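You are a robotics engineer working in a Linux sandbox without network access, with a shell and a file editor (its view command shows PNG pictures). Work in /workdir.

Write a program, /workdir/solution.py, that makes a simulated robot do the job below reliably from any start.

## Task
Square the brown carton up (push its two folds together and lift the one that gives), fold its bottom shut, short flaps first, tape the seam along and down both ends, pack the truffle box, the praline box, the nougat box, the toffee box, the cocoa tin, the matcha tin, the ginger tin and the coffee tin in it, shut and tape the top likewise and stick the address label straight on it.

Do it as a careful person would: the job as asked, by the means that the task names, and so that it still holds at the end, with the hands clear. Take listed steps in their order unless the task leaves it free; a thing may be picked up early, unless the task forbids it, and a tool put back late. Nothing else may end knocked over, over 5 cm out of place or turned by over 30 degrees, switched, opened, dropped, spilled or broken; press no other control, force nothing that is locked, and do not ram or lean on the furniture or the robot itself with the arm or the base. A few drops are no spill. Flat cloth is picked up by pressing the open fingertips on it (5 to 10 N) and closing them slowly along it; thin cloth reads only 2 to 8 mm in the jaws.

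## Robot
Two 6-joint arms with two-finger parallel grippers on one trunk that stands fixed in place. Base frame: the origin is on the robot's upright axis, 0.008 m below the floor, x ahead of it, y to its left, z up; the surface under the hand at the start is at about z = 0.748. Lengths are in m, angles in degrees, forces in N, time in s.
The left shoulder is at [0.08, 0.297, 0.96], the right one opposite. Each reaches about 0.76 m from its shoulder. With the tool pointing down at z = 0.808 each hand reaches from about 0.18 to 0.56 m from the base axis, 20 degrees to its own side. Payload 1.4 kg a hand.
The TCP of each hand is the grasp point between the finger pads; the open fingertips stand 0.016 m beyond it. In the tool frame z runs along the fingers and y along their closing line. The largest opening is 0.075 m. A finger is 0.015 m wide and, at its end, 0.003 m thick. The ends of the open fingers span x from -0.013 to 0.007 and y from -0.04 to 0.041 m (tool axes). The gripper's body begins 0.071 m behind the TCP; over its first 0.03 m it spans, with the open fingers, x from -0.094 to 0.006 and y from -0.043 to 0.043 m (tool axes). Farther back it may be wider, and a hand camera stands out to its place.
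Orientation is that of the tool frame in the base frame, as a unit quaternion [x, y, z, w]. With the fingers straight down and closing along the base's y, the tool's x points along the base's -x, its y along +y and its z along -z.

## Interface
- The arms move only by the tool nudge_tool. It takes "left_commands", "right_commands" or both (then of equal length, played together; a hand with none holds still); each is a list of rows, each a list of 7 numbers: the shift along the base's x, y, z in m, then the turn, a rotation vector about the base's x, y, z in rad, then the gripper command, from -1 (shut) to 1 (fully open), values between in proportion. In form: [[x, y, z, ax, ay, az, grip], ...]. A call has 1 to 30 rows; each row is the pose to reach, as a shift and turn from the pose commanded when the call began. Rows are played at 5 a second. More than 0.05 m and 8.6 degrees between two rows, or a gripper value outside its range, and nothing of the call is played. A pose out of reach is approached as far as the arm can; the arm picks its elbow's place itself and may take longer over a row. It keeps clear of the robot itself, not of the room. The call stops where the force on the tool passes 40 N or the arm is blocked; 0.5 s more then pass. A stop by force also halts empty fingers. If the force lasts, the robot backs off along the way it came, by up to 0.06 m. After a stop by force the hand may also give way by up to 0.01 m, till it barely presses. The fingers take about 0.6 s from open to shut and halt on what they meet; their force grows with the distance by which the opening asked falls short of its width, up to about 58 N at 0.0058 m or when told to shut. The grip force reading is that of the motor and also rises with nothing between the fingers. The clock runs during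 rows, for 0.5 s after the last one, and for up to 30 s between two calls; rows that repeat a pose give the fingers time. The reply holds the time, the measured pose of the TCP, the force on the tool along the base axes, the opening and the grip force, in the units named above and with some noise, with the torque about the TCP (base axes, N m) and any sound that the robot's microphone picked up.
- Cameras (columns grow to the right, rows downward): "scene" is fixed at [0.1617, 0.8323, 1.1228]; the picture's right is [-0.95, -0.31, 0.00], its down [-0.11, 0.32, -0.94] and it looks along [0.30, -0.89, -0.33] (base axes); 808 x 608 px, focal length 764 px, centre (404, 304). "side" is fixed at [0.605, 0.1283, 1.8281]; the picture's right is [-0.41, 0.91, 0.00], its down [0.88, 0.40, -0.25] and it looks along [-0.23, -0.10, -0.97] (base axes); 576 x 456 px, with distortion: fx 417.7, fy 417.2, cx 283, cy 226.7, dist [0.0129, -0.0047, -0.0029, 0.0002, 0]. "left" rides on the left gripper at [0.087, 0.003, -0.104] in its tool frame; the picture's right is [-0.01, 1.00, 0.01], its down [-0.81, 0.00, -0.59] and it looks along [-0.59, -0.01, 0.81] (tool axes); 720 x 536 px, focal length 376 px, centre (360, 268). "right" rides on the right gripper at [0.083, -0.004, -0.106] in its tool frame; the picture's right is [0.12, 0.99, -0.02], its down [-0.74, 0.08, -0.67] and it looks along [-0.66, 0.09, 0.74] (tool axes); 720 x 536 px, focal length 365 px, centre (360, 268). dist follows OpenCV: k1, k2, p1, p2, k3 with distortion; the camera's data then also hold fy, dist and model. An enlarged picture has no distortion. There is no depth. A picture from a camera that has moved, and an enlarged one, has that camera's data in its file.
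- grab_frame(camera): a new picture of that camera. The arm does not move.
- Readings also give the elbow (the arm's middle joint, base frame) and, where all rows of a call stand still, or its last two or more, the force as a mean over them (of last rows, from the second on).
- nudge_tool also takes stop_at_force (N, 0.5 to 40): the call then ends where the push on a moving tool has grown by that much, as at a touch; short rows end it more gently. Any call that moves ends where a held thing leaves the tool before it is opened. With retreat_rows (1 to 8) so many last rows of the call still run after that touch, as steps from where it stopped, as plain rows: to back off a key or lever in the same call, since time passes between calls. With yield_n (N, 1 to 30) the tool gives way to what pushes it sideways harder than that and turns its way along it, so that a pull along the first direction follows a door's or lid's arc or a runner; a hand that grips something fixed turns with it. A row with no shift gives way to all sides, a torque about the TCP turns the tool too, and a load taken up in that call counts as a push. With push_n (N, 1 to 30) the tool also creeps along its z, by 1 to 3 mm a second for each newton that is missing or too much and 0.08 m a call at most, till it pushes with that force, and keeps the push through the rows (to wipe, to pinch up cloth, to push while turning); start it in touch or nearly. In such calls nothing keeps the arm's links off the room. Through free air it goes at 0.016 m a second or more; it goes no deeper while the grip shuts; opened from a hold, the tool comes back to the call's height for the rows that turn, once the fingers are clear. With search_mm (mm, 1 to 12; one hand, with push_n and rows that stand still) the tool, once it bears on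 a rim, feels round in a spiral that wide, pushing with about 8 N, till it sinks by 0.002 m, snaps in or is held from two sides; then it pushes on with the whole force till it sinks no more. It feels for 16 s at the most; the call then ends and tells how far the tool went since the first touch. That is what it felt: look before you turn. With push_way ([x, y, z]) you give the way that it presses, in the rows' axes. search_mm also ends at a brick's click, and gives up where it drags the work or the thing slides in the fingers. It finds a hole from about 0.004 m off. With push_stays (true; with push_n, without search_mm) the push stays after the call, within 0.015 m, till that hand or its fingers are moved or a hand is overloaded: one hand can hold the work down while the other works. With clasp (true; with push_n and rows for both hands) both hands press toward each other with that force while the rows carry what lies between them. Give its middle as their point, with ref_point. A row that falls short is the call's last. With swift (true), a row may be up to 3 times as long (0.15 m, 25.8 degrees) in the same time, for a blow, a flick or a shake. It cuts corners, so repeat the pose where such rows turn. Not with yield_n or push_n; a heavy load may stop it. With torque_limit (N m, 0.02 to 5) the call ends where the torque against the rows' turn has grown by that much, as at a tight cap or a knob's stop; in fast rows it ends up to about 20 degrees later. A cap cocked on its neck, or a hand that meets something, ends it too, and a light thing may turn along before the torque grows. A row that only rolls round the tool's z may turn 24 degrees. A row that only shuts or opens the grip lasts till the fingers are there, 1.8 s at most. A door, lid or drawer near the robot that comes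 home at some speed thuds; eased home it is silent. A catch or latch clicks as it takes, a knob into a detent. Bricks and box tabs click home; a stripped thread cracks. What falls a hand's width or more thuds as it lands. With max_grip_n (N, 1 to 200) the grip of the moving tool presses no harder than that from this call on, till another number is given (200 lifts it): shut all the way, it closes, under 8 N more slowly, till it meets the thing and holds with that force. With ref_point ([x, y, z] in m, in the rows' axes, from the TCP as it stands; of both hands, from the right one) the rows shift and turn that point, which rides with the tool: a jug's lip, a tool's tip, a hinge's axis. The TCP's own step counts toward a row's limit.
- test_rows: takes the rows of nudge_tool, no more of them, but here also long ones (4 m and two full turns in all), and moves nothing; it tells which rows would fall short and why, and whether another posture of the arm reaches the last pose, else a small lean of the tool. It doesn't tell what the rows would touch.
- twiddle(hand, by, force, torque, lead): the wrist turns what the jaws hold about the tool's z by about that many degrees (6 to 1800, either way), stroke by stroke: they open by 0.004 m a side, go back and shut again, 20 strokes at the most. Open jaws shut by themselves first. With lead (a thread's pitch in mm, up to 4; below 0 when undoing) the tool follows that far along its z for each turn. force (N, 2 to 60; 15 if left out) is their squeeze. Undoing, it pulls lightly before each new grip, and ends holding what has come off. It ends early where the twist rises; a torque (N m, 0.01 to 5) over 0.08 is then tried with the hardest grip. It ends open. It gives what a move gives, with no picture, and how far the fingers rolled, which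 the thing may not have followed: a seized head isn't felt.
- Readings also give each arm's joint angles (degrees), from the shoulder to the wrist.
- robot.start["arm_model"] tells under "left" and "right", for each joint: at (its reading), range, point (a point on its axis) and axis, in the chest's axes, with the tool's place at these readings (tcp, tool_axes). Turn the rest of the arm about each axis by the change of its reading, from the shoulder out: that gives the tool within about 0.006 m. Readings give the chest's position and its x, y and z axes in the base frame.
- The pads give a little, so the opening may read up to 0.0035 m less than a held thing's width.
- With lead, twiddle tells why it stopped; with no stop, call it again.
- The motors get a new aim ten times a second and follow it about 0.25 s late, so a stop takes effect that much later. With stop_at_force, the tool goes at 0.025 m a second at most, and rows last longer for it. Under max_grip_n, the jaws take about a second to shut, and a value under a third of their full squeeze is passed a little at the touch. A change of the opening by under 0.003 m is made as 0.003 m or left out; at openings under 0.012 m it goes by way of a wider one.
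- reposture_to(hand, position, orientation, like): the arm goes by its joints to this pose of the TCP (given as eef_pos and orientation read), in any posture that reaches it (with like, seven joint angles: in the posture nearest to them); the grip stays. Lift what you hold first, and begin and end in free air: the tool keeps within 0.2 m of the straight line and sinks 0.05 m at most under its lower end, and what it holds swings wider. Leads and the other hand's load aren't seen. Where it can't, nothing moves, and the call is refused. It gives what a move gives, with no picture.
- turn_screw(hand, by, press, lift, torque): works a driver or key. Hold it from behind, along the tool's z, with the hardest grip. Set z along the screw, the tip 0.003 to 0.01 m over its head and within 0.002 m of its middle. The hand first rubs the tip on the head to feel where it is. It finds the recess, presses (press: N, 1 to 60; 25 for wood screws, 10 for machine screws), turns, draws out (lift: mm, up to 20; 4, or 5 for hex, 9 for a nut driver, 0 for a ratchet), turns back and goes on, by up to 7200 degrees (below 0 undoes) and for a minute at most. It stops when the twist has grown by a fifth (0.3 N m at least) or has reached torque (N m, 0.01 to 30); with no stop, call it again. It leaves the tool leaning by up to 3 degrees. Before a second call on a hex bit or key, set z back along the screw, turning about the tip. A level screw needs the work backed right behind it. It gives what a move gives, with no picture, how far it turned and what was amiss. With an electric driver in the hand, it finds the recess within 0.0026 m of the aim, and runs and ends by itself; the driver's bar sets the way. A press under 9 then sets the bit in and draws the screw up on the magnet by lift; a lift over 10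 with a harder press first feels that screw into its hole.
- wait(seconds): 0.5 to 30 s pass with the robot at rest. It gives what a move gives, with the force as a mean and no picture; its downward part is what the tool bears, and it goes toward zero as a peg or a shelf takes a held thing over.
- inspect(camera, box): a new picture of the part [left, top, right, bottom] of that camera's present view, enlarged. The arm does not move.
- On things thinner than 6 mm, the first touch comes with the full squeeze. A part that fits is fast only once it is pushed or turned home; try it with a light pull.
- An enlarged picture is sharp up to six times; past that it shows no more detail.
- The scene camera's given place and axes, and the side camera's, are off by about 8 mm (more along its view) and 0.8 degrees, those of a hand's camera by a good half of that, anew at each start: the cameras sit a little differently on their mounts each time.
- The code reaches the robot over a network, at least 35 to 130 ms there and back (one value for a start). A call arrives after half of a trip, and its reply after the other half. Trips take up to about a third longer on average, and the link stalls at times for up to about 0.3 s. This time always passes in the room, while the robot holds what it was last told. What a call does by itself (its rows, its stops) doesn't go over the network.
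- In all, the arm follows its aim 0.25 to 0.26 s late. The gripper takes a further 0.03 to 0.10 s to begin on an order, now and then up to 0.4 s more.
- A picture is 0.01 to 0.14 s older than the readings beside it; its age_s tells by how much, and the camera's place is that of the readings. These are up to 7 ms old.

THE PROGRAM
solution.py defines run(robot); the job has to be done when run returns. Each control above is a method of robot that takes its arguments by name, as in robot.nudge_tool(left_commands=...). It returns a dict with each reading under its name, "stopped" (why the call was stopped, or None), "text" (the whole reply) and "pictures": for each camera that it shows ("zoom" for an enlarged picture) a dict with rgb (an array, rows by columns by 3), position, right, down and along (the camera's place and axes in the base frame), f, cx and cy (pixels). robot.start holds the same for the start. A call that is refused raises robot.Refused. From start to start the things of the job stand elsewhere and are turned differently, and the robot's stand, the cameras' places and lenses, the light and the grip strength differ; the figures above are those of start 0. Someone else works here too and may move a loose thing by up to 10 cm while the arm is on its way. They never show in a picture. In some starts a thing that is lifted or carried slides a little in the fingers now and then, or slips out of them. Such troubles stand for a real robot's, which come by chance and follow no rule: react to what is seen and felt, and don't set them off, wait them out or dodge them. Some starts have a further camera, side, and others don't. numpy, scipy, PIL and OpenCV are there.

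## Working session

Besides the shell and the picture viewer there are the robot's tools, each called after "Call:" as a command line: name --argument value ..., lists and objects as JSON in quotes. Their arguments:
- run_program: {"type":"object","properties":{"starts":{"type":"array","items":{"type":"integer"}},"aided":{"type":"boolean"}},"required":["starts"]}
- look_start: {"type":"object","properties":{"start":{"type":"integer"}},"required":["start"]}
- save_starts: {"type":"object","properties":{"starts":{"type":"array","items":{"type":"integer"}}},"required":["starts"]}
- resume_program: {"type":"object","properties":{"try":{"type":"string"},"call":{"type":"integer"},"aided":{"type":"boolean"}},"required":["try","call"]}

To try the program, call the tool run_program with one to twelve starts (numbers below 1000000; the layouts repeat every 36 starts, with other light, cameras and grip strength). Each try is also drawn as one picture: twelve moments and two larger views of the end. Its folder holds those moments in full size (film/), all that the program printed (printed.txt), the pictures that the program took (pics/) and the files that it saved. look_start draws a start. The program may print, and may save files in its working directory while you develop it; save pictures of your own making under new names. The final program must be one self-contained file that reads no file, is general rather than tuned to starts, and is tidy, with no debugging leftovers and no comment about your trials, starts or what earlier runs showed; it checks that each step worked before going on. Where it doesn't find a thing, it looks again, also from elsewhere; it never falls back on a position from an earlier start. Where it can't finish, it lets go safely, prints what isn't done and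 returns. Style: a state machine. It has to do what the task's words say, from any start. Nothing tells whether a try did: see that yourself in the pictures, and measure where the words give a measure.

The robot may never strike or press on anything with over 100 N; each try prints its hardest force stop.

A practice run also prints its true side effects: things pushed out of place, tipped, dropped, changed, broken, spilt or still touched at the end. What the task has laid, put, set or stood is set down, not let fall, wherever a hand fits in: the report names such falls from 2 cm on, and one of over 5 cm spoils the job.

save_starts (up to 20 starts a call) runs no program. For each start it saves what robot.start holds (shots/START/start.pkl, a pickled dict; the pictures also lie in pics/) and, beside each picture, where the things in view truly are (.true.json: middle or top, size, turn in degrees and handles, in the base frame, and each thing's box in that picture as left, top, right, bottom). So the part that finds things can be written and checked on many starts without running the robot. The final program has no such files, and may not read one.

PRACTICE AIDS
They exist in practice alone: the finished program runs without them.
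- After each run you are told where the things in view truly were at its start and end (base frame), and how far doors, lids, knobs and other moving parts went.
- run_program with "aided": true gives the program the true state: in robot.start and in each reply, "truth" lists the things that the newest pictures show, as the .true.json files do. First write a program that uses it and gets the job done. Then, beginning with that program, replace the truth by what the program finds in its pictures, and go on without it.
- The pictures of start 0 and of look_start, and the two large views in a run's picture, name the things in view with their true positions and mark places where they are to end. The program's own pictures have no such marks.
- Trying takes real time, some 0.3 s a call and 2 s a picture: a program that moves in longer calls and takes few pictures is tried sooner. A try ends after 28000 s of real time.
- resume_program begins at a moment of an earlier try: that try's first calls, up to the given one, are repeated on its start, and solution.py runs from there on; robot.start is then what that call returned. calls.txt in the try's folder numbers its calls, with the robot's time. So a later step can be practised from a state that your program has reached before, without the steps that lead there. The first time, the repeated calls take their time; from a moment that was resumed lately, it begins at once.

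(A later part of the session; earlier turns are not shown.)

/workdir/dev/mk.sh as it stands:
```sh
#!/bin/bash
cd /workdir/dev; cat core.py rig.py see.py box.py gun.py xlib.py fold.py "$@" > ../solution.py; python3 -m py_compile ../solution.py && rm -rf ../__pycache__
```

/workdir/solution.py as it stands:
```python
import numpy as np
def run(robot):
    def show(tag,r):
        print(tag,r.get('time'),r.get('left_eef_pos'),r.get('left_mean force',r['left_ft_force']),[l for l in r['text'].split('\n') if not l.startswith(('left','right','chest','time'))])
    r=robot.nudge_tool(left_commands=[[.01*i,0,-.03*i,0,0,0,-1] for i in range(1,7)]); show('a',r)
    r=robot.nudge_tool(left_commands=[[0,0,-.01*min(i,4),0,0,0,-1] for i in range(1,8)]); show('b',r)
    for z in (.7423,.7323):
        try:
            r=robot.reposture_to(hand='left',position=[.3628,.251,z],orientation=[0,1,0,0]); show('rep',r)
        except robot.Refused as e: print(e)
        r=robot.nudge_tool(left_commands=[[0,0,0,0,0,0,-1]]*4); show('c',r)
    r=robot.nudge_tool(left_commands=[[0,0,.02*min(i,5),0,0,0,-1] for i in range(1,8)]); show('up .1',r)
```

```bash
cd /workdir; wc -l src/*.py dev/*.py; cat src/mk.sh; cat src/1_core.py src/2_rig.py
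```

```text
   311 src/1_core.py
   282 src/2_rig.py
   297 src/3_see.py
   160 src/4_things.py
    80 src/5_carton.py
   315 src/6_plans.py
   199 src/7_cell.py
   315 src/8_moving.py
   379 src/90_work.py
   225 src/91_job.py
    67 dev/box.py
   291 dev/core.py
    10 dev/crop.py
    56 dev/dry.py
    30 dev/e1.py
    23 dev/e10.py
    20 dev/e11.py
    12 dev/e12.py
    11 dev/e13.py
    12 dev/e14.py
    10 dev/e15.py
    30 dev/e16.py
    19 dev/e17.py
    24 dev/e18.py
    14 dev/e19.py
    25 dev/e2.py
    16 dev/e20.py
    27 dev/e21.py
     8 dev/e22.py
    18 dev/e23.py
    31 dev/e24.py
    27 dev/e25.py
    21 dev/e3.py
    23 dev/e4.py
    19 dev/e5.py
    30 dev/e6.py
    18 dev/e7.py
    26 dev/e8.py
    21 dev/e9.py
    16 dev/ed.py
   230 dev/fold.py
    13 dev/grid.py
    42 dev/gun.py
    12 dev/hull.py
    25 dev/lay.py
   228 dev/rig.py
   205 dev/see.py
   169 dev/spy.py
    27 dev/t1.py
    22 dev/t10.py
    13 dev/t11.py
    23 dev/t12.py
    35 dev/t2.py
    70 dev/t3.py
    19 dev/t4.py
    25 dev/t5.py
    27 dev/t6.py
    23 dev/t7.py
    17 dev/t8.py
    25 dev/t9.py
   117 dev/u.py
   113 dev/xlib.py
  4998 total
#!/bin/sh
# mk.sh            -> clean final program
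# mk.sh 'python'   -> with the development layer and these extra lines
cd /workdir; cat src/[0-9]*.py > solution.py
if [ $# -gt 0 ]; then cat dev/spy.py >> solution.py; printf '%s\n' "$@" >> solution.py; fi
python3 -m py_compile solution.py
import math
import re
from collections import Counter
from contextlib import suppress
from functools import cache, cached_property
from itertools import product, takewhile

import numpy as np
import cv2
from scipy.spatial.transform import Rotation

X, Y, Z = np.eye(3)


# ---------------------------------------------------------------- geometry

def vec(*a):
    return np.array(a, float)


def norm(v):
    return float(np.linalg.norm(v))


def unit(v):
    return np.asarray(v, float) / norm(v)


def sin(deg):
    return math.sin(math.radians(deg))


def cos(deg):
    return math.cos(math.radians(deg))


def heading(deg):
    return vec(cos(deg), sin(deg), 0)


def bearing(v):
    return math.degrees(math.atan2(v[1], v[0]))


def wrap(deg, period=360):
    return (deg + period / 2) % period - period / 2


def expm(w):
    return cv2.Rodrigues(np.asarray(w, float))[0]


def rot(axis, deg):
    return expm(unit(axis) * math.radians(deg))


def rotvec(R):
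    return Rotation.from_matrix(R).as_rotvec()


def angle(A, B):
    return math.degrees(norm(rotvec(A @ B.T)))


def frame(z, x):
    """Tool axes with the fingers along z and the camera's side toward x."""
    z = unit(z)
    x = unit(x - z * np.dot(x, z))
    return np.column_stack([x, np.cross(z, x), z])


class Pose:
    """A place and three axes. `a @ b` chains two poses or carries points (rows) out of frame a."""

    def __init__(self, p=(0, 0, 0), R=np.eye(3)):
        self.p, self.R = np.array(p, float), np.array(R, float)

    def __matmul__(self, other):
        if isinstance(other, Pose):
            return Pose(self.p + self.R @ other.p, self.R @ other.R)
        return np.asarray(other, float) @ self.R.T + self.p

    def __add__(self, shift):
        return Pose(self.p + shift, self.R)

    def inv(self):
        return Pose(-self.R.T @ self.p, self.R.T)

    def toward(self, other, s):
        return Pose(self.p + (other.p - self.p) * s, expm(rotvec(other.R @ self.R.T) * s) @ self.R)

    @property
    def yaw(self):
        return bearing(self.R[:, 0])

    def back(self, d):
        """The tool drawn back along its fingers."""
        return self + -d * self.R[:, 2]


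def twist(x):
    return Pose(x[:3], expm(x[3:]))


def flat(p, yaw):
    return Pose(p, rot(Z, yaw))


# ---------------------------------------------------------------- kinematics

TIP = vec(-.003, 0, .016)
STIFFNESS = vec(80, 80, 80, 10, 10, 10)


def tip_at(point, R, tip=TIP):
    return Pose(point - R @ tip, R)


def hand_balls(opening):
    """Balls (x, y, z, radius) that fill the gripper, in tool axes."""
    balls = []
    for z, xs, out, r in ((.011, (-.008, .002), .002, .005), (0, (-.009, .001), .003, .007),
                          (-.018, (-.022, -.002), .005, .010), (-.038, (-.048, -.026, -.005), .008, .013),
                          (-.058, (-.082, -.055, -.03, -.007), .011, .014)):
        balls += [(x, s * (opening / 2 + out), z, r) for x in xs for s in (1, -1)]
    balls += [(x, y, -.086, .023) for x in (-.075, -.044, -.013) for y in (-.024, .024)]
    balls += [(-.044, 0, -.125, .04), (-.044, 0, -.166, .042), (.095, 0, -.118, .019)]
    balls += [(x, 0, -.125, .009) for x in (.01, .03, .05, .07)]
    return np.array(balls)


class Chain:
    """One arm: base yaw, three pitch joints, wrist yaw and roll."""
    USED = [0, 1, 3, 4, 5, 6]
    LEVEL = np.radians([0, 0, 90, 0, 90, 0])

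    def __init__(self, model, chest):
        used = self.USED
        self.limits = np.radians(model['range'])[used]
        self.zero = np.radians(model['at'])[used]
        self.points = chest @ np.array(model['point'])[used]
        self.axes = np.array([unit(chest.R @ model['axis'][i]) for i in used])
        self.tool = chest @ Pose(model['tcp'], Rotation.from_matrix(np.array(model['tool_axes']).T).as_matrix())
        self.tool, self.points, self.axes = self.joints(self.LEVEL)
        self.zero = self.LEVEL
        base, shoulder, elbow, pitch, yaw, roll = self.points
        self.base, self.shoulder = base, shoulder
        self.upper, self.fore, self.neck = norm(elbow - shoulder), norm(pitch - elbow), yaw[0] - pitch[0]
        self.bend = math.atan2(pitch[2] - elbow[2], pitch[0] - elbow[0])
        centre = vec(yaw[0], roll[1], roll[2])
        self.wrist = self.tool.inv() @ centre
        self.sign = np.sign([self.axes[0, 2], 1, 1, 1, self.axes[4, 2], self.axes[5, 0]])
        links = [(1, shoulder + (elbow - shoulder) * s, .048) for s in (0, .25, .5, .75, 1)]
        links += [(2, pitch - X * d, .04) for d in (0, .05, .1, .15, .2)]
        links += [(3, centre + Z * .055, .04), (3, (pitch + centre) / 2 + Z * .035, .036)]
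        self.link, self.link_ball = [k[0] for k in links], np.array([[*k[1], k[2]] for k in links])

    def frames(self, Q):
        """Turn and shift of each link for rows of joint angles."""
        R, t, out = np.eye(3)[None], np.zeros((1, 3)), []
        for axis, point, a in zip(self.axes, self.points, (np.atleast_2d(Q) - self.zero).T):
            K = np.array([[0, -axis[2], axis[1]], [axis[2], 0, -axis[0]], [-axis[1], axis[0], 0]])
            step = np.eye(3) + np.sin(a)[:, None, None] * K + (1 - np.cos(a))[:, None, None] * (K @ K)
            t = t + (R @ (point - step @ point)[..., None])[..., 0]
            R = R @ step
            out.append((R, t))
        return out

    def joints(self, q):
        links = [Pose(t[0], R[0]) for R, t in self.frames(q)]
        return (links[-1] @ self.tool, np.array([k @ p for k, p in zip(links, self.points)]),
                np.array([k.R @ a for k, a in zip(links, self.axes)]))

    def pose(self, q):
        R, t = self.frames(q)[-1]
        return Pose(t[0], R[0]) @ self.tool

    def balls(self, Q, hand):
        """Centres (rows, balls, 3) and radii of the arm's balls, then of the given ones of the hand."""
        links = self.frames(Q)
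        arm = np.stack([links[i][0] @ b[:3] + links[i][1] for i, b in zip(self.link, self.link_ball)], 1)
        R, t = links[-1]
        tool = (self.tool @ hand[:, :3]) @ R.transpose(0, 2, 1) + t[:, None]
        return np.concatenate([arm, tool], 1), np.r_[self.link_ball[:, 3], hand[:, 3]]

    def solve_all(self, P, R):
        """Joint angles for rows of tool places and axes, and their margins in degrees (below 0: out of reach)."""
        w = P + R @ self.wrist - self.base
        turn = np.arctan2(w[:, 1], w[:, 0])
        c, s = np.cos(turn), np.sin(turn)
        yaw = np.arcsin(np.clip(c * R[:, 1, 2] - s * R[:, 0, 2], -1, 1))
        pitch = (np.arctan2(-R[:, 2, 2], c * R[:, 0, 2] + s * R[:, 1, 2]) + np.pi / 2) % (2 * np.pi) - np.pi / 2
        roll = np.arctan2(c * R[:, 1, 0] - s * R[:, 0, 0], c * R[:, 1, 1] - s * R[:, 0, 1])
        a = np.hypot(w[:, 0], w[:, 1]) - (self.shoulder[0] - self.base[0]) - self.neck * np.cos(pitch)
        b = w[:, 2] - (self.shoulder[2] - self.base[2]) + self.neck * np.sin(pitch)
        d = np.hypot(a, b)
        elbow = np.arccos(np.clip((d * d - self.upper ** 2 - self.fore ** 2) / (2 * self.upper * self.fore), -1, 1))
        lift = np.arctan2(a, b) - np.arctan2(self.fore * np.sin(elbow), self.upper + self.fore * np.cos(elbow))
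        elbow += self.bend - np.pi / 2
        Q = self.LEVEL + self.sign * np.column_stack([turn, lift, elbow, pitch - lift - elbow, yaw, roll])
        margin = np.degrees(np.minimum(Q - self.limits[:, 0], self.limits[:, 1] - Q).min(1))
        return Q, np.minimum(margin, (self.upper + self.fore - d) * 1000)

    def solve(self, pose):
        Q, margin = self.solve_all(pose.p[None], pose.R[None])
        return Q[0], margin[0]

    def strain(self, q, forces):
        """How far the soft joints give while the arm exerts (force, point) pairs."""
        _, points, axes = self.joints(q)
        return sum(np.sum(axes * np.cross(at - points, force), 1) for force, at in forces) / STIFFNESS


# ---------------------------------------------------------------- room and paths

class Block:
    """An obstacle: a box with a pose and half sizes."""

    def __init__(self, pose, half):
        self.pose, self.half = pose, np.array(half, float)

    def distance(self, points):
        x, y, z = np.moveaxis(np.abs((points - self.pose.p) @ self.pose.R) - self.half, -1, 0)
        return np.sqrt(sum(np.maximum(d, 0) ** 2 for d in (x, y, z))) + np.minimum(np.maximum(np.maximum(x, y), z), 0)


ROBOT = [Block(Pose(middle), half) for middle, half in (
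    ((.02, 0, .62), (.135, .49, .275)), ((.06, .3, .94), (.055, .06, .05)), ((.06, -.3, .94), (.055, .06, .05)),
    ((-.03, 0, 1.2), (.035, .04, .5)), ((-.03, 0, 1.56), (.12, .12, .1)))]


def gap_between(a, b):
    """Least gap between two sets of balls, row by row."""
    squares = (a[0] ** 2).sum(2)[:, :, None] + (b[0] ** 2).sum(2)[:, None] - 2 * a[0] @ b[0].swapaxes(1, 2)
    return (np.sqrt(np.abs(squares)) - a[1][:, None] - b[1]).reshape(len(squares), -1).min(1)


class Space:
    """The room as one arm has it, with its hand's balls and the other arm's."""

    def __init__(self, chain, hand, blocks, other=None):
        self.chain, self.hand, self.blocks, self.other = chain, hand, ROBOT + list(blocks), other
        self.slack = np.r_[np.full(len(chain.link), .008), np.clip(np.linalg.norm(hand[:, :3], axis=1) * .05, 0, .008)]
        self.middles, self.spans = np.array([(b.pose.p, np.abs(b.pose.R) @ b.half) for b in self.blocks]).swapaxes(0, 1)

    def gaps(self, Q):
        """The least gap in each posture, as far as it is under 0.03 m."""
        centres, radii = self.chain.balls(Q, self.hand)
        centres, radii, own = centres[:, 2:], (radii + self.slack)[2:], len(self.chain.link) - 2
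        low, high = centres.min(0), centres.max(0)
        middle, span = (low + high) / 2, (high - low) / 2 + radii[:, None] + .03
        gap = np.minimum(.03, .02 + gap_between((centres[:, :3], radii[:3]), (centres[:, own:], radii[own:])))
        close = (np.abs(middle - self.middles[:, None]) < span + self.spans[:, None]).all(2)
        close[:, 0] = False
        for block, near in zip(self.blocks, close):
            if near.any():
                gap = np.minimum(gap, (block.distance(centres[:, near]) - radii[near]).min(1))
        if self.other is not None:
            close = (np.abs(middle - self.other[0][0, :, None]) < span + self.other[1][:, None, None]).all(2)
            if close.any():
                near, theirs = close.any(0), close.any(1)
                gap = np.minimum(gap, gap_between((centres[:, near], radii[near]), (self.other[0][:, theirs], self.other[1][theirs])))
        return gap

    def route(self, q0, q1, margin=.02):
        """Joint way points from q0 to q1. Near its two ends the way may be as tight as they are."""
        ends = np.array([q0, q1])
        tight = np.minimum(self.gaps(ends) - .001, margin)

        def free(a, b):
            Q = np.linspace(a, b, int(np.abs(b - a).max() / .025) + 2)
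            away = np.abs(Q[:, None] - ends).max(2)
            return (self.gaps(Q) >= np.minimum((tight + np.maximum(away - .03, 0) * .03).min(1), margin)).all()

        if free(q0, q1):
            return [q0, q1]
        rng = np.random.default_rng(0)
        low = np.maximum(self.chain.limits[:, 0] + .1, ends.min(0) - .8)
        high = np.minimum(self.chain.limits[:, 1] - .1, ends.max(0) + .8)
        low[2] = max(low[2], .5)
        trees = [[(q0, None)], [(q1, None)]]
        for i in range(2000):
            tree, other = trees[i % 2], trees[1 - i % 2]
            aim = rng.uniform(low, high)
            near = min(tree, key=lambda node: norm(node[0] - aim))
            new = near[0] + (aim - near[0]) * min(1, rng.uniform(.15, .7) / norm(aim - near[0]))
            if not free(near[0], new):
                continue
            tree.append((new, near))
            meet = min(other, key=lambda node: norm(node[0] - new))
            if free(new, meet[0]):
                halves = [[], []]
                for half, node in ((halves[i % 2], tree[-1]), (halves[1 - i % 2], meet)):
                    while node:
                        half.append(node[0])
                        node = node[1]
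                return shortened(halves[0][::-1] + halves[1], free, rng)
        return self.route(q0, q1, margin / 2) if margin > .008 else None


def shortened(way, free, rng):
    for _ in range(60):
        if len(way) < 3:
            break
        i, j = sorted(rng.choice(len(way) - 1, 2, replace=False))
        a, b = (way[k] + (way[k + 1] - way[k]) * rng.uniform() for k in (i, j))
        if free(way[i], way[j + 1]):
            way = way[:i + 1] + way[j + 1:]
        elif free(a, b):
            way = way[:i + 1] + [a, b] + way[j + 1:]
    return way


# ---------------------------------------------------------------- moving the arms

class Trouble(Exception):
    """A step did not work."""


class Moved(Trouble):
    """A thing is not where it was thought to be."""


class Aim:
    """A way point: tool pose, the force to exert at a tool point there, and the jaws' opening (None: as before)."""

    def __init__(self, pose, force=(0, 0, 0), opening=None, at=TIP):
        self.pose, self.force, self.opening, self.at = pose, np.array(force, float), opening, at

    def __add__(self, shift):
        return Aim(self.pose + shift, self.force, self.opening, self.at)

    def exerting(self, force=(0, 0, 0), opening=None):
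        return Aim(self.pose, force, opening, self.at)

    def within(self, frame):
        return Aim(frame @ self.pose, frame.R @ self.force, self.opening, self.at)

    def toward(self, other, s):
        pose = self.pose.toward(other.pose, s)
        start, end = self.pose @ other.at, other.pose @ other.at
        return Aim(tip_at(start + (end - start) * s, pose.R, other.at), self.force + (other.force - self.force) * s,
                   other.opening, other.at)


class Arm:
    FULL = .075
    MOST = np.radians([5, 5, 5, 14, 14, 8])

    def __init__(self, name, model, reading):
        self.name, self.model, self.chest = name, model, Pose(reading['chest position'])
        self.chain = self.nominal = Chain(model, self.chest)
        self.side, self.errors = np.sign(self.chain.base[1]), np.zeros(15)
        self.held, self.grip, self.busy, self.adrift = None, None, False, False
        self.read(reading)
        self.opening = self.width
        self.restart()

    def calibrate(self, errors):
        """Take these errors into account: six joint offsets, the base's shift, the camera's shift and turn."""
        q = self.solve(self.aim.pose)[0] + errors[:6] - self.errors[:6]
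        self.errors, self.chain = errors, Chain(self.model, self.chest + errors[6:9])
        self.aim = Aim(self.chain.pose(q), self.aim.force, None, self.aim.at)

    def camera(self, read_q, mount, errors=None):
        """Where the hand's camera truly is at these joint readings."""
        errors = self.errors if errors is None else errors
        return self.nominal.pose(read_q + errors[:6]) @ mount @ twist(errors[9:]) + errors[6:9]

    def read(self, reading):
        key = self.name + '_'
        self.read_pose = Pose(reading[key + 'eef_pos'], Rotation.from_quat(reading[key + 'orientation']).as_matrix())
        self.read_q = self.nominal.solve(self.read_pose)[0]
        self.force = np.array(reading.get(key + 'mean force', reading[key + 'ft_force']))
        self.width, self.squeeze = reading[key + 'gripper_width'], reading[key + 'gripper_force']

    def restart(self):
        """After a stop the arm is told to stay where it is."""
        self.command, self.aim = self.read_pose, Aim(self.pose)
        self.relax()

    def relax(self):
        self.bias, self.shift = np.zeros(6), np.zeros(3)

    @property
    def q(self):
        return self.read_q + self.errors[:6]

    @property
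    def pose(self):
        return self.chain.pose(self.q)

    def solve(self, pose):
        return self.chain.solve(pose)

    def reach(self, pose):
        return self.solve(pose)[1]

    def hand(self, opening=None):
        balls = hand_balls(self.width if opening is None else opening)
        return np.vstack([balls, self.held.balls(self.grip.inv())]) if self.held else balls

    def balls(self, Q=None, hand=None):
        """The room that the other arm has to leave to this one."""
        centres, radii = self.chain.balls(self.q if Q is None else Q, self.hand() if hand is None else hand)
        return centres, radii + .02 * (np.arange(len(radii)) < len(self.chain.link) + len(hand_balls(0)))

    def row(self, aim):
        """The command that brings the soft arm, with its offsets, to an aim."""
        q = self.solve(aim.pose + self.shift)[0]
        forces = [(aim.force, aim.pose @ aim.at)]
        if self.held:
            forces.append((Z * self.held.WEIGHT, aim.pose @ self.grip.inv() @ self.held.BALANCE))
        strain = self.chain.strain(q, forces)
        return self.nominal.pose(np.clip(q + strain + self.bias - self.errors[:6], *(self.chain.limits + (.02, -.02)).T))

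    def lag(self):
        """How far the tool's working point is from its aim."""
        return self.aim.pose @ self.aim.at - self.pose @ self.aim.at

    def correct(self):
        """Add to the joints' commands what they fell short by."""
        change = self.solve(self.aim.pose)[0] - self.q
        self.bias = (self.bias + change) / max(np.abs((self.bias + change) / self.MOST).max(), 1)

    def urge(self, shift):
        """Shift the commands from now on, without changing the aims."""
        self.shift = (self.shift + shift) / max(norm(self.shift + shift) / .04, 1)


class Rig:
    """Both arms and the cameras."""

    def __init__(self, robot, model):
        self.robot, self.heard = robot, []
        self.left, self.right = self.arms = [Arm(name, model[name], robot.start) for name in ('left', 'right')]

    def other(self, arm):
        return self.right if arm is self.left else self.left

    def call(self, name, **arguments):
        try:
            reply = getattr(self.robot, name)(**arguments)
        except self.robot.Refused as refusal:
            raise Trouble(f'{name} was refused: {refusal}')
        self.heard += [line[7:] for line in reply['text'].split('\n') if line.startswith('heard: ')]
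        if 'left_eef_pos' in reply:
            for arm in self.arms:
                arm.read(reply)
        return reply

    def play(self, rows, **options):
        """Play rows of aims, equally many for each arm. Returns why it stopped early, or None."""
        lists = {}
        for arm, aims in rows.items():
            lists[arm], opening = [], arm.opening
            for aim in aims:
                if arm.reach(aim.pose) < -1:
                    raise Trouble(f'the {arm.name} hand does not reach {np.round(aim.pose.p, 3)}')
                opening = opening if aim.opening is None else aim.opening
                lists[arm].append((arm.row(aim), opening, aim))
        steps = [{arm: (arm.command, arm.opening, arm.aim) for arm in lists}]
        for row in zip(*lists.values()):
            last, row = steps[-1], dict(zip(lists, row))
            n = max(int(max(norm(row[a][0].p - last[a][0].p) / .048, angle(row[a][0].R, last[a][0].R) / 8.3)) for a in row)
            steps += [{a: (last[a][0].toward(row[a][0], (i + 1) / (n + 1)), *row[a][1:]) for a in row} for i in range(n + 1)]
        return self.send(steps[1:], options)

    def send(self, steps, options):
        """Send rows of (command, opening, aim). Card that springs away from open jaws stops a call, but is no reason to end."""
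        while steps:
            part, arms = steps[:30], list(steps[0])
            for arm in arms:
                self.anchor(arm)
            commands = {arm.name + '_commands': [
                [*map(float, step[arm][0].p - arm.command.p), *map(float, rotvec(step[arm][0].R @ arm.command.R.T)),
                 float(np.clip(2 * step[arm][1] / Arm.FULL - 1, -1, 1))] for step in part] for arm in arms}
            reply = self.call('nudge_tool', **commands, **options)
            stopped = reply['stopped'] or ('out of reach' if 'out of reach' in reply['text'] else None)
            loss = re.search(r'row (\d+) \((left|right) hand\): the held thing left', stopped or '')
            part = part[:max(int(loss[1]), 1)] if loss else part
            for arm in arms:
                (arm.command, arm.opening, arm.aim), arm.adrift = part[-1][arm], arm.adrift or bool(stopped)
            if stopped and not (loss and getattr(self, loss[2]).opening > .005):
                for arm in arms:
                    arm.restart()
                return stopped
            steps = steps[len(part):]
        return None

    def anchor(self, arm):
        """After a stop, tell the arm its pose outright, so that the next rows start from a known one."""
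        if arm.adrift:
            pose = arm.row(arm.aim)
            with suppress(Trouble):
                reply = self.call('reposture_to', hand=arm.name, position=pose.p.tolist(),
                                  orientation=Rotation.from_matrix(pose.R).as_quat().tolist())
                arm.command, arm.adrift = (arm.read_pose, True) if reply['stopped'] else (pose, False)

    def go(self, ways, speed=.1, spin=30, hold=0, **options):
        """Move along straight lines through way points (poses or aims), the arms in step."""
        ways = {arm: [w if isinstance(w, Aim) else Aim(w) for w in (way if isinstance(way, list) else [way])]
                for arm, way in ways.items()}
        rows, last = {arm: [] for arm in ways}, {arm: arm.aim for arm in ways}
        for i in range(max(map(len, ways.values()))):
            aims = {arm: way[min(i, len(way) - 1)] for arm, way in ways.items()}
            seconds = max(max(norm(a.pose @ a.at - last[arm].pose @ a.at) / speed, angle(a.pose.R, last[arm].pose.R) / spin,
                              norm(a.force - last[arm].force) / 15) for arm, a in aims.items())
            n = max(1, math.ceil(seconds * 5 - .2))
            for arm, aim in aims.items():
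                rows[arm] += [last[arm].toward(aim, (j + 1) / n) for j in range(n)]
            last = aims
        return self.play({arm: row + row[-1:] * hold for arm, row in rows.items()}, **options)

    def jaws(self, arm, opening, hold=2, **options):
        aim = arm.aim
        return self.play({arm: [Aim(aim.pose, aim.force, opening, aim.at)] * (1 + hold)}, **options)

    def settle(self, *arms, tolerance=.0015, tries=4):
        """Make up for friction and load until the tools are where they are aimed."""
        for attempt in range(tries):
            late = [arm for arm in arms if norm(arm.lag()) > tolerance + attempt * .0008]
            if not late:
                return
            for arm in late:
                arm.correct()
            self.play({arm: [arm.aim] * 2 for arm in late})

    def back_off(self, shifts, speed=.08):
        """Take the force off and shift the hands, toward their bases as far as their reach needs."""
        ways = {}
        for arm, shift in shifts.items():
            inward = unit((arm.chain.base - arm.aim.pose.p) * (1, 1, 0))
            aims = [arm.aim.exerting() + (shift + inward * d) for d in (0, .01, -.01, .02, -.02, .035, .05)]
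            ways[arm] = [arm.aim.exerting(), max(aims, key=lambda aim: min(arm.reach(aim.pose), 2))]
        return self.go(ways, speed)

    def space(self, arm, blocks, opening=None, other=True):
        return Space(arm.chain, arm.hand(opening), blocks, self.other(arm).balls() if other else None)

    def travel(self, goals, blocks, opening=None, margin=.02):
        """Bring the hands to poses by a free way: together where that is clear, else one after the other."""
        ends, openings = {}, opening if isinstance(opening, dict) else dict.fromkeys(goals, opening)
        for arm, pose in goals.items():
            ends[arm], reach = arm.solve(pose)
            if reach < 0:
                raise Trouble(f'the {arm.name} hand does not reach {np.round(pose.p, 3)}')
        rows = None
        if len(goals) == 2:
            spaces = {arm: self.space(arm, blocks, openings.get(arm), False) for arm in goals}
            ways = {arm: spaces[arm].route(arm.q, q, margin) for arm, q in ends.items()}
            if all(ways.values()):
                rows = {arm: joint_rows(spaces[arm], way) for arm, way in ways.items()}
                n = max(map(len, rows.values()))
                rows = {arm: np.array(r + r[-1:] * (n - len(r))) for arm, r in rows.items()}
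                gaps = gap_between(*(arm.balls(r) for arm, r in rows.items()))
                if gaps.min() < min(.03, gaps[0] - .002, gaps[-1] - .002):
                    rows = None
        if rows:
            return self.follow(rows, openings)
        waiting = list(goals)
        while waiting:
            for arm in waiting:
                space = self.space(arm, blocks, openings.get(arm))
                way = space.route(arm.q, ends[arm], margin) if len(waiting) == 1 or gap_between(
                    arm.balls(ends[arm]), space.other)[0] > 0 else None
                if way:
                    break
            else:
                raise Trouble(f'no free way for the {arm.name} hand')
            self.follow({arm: joint_rows(space, way)}, openings)
            waiting.remove(arm)

    def follow(self, rows, openings):
        for arm in rows:
            arm.relax()
        pause = 2 * any(openings.get(arm) is not None and openings[arm] < arm.width - .015 for arm in rows)
        stopped = self.play({arm: [Aim(arm.chain.pose(q), opening=openings.get(arm)) for q in [r[0]] * pause + list(r)] for arm, r in rows.items()})
        if stopped:
            raise Trouble(f'an arm was stopped on its way: {stopped}')


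def joint_rows(space, way):
    """Rows along joint way points, slow at the ends, at corners and where there is little room."""
    parts = [np.linspace(a, b, int(np.abs(b - a).max() / .03) + 2)[1:] for a, b in zip(way, way[1:])]
    Q = np.vstack([way[0], *parts])
    poses, pace = [space.chain.pose(q) for q in Q], np.interp(space.gaps(Q), (.01, .03), (.35, 1))
    lengths = [max(norm(u.p - v.p) / .04, angle(u.R, v.R) / 8, np.abs(a - b).max() / .15) + 1e-6 for u, v, a, b in zip(poses, poses[1:], Q, Q[1:])]
    pace[np.cumsum([0, *map(len, parts)])] = .3
    far = np.cumsum([0, *lengths])
    pace = (pace + .4 * np.abs(far - far[:, None])).min(1)
    times = np.cumsum([0, *(lengths / pace[1:])])
    return list(np.transpose([np.interp(np.linspace(0, times[-1], int(times[-1]) + 2)[1:], times, joint) for joint in Q.T]))
```

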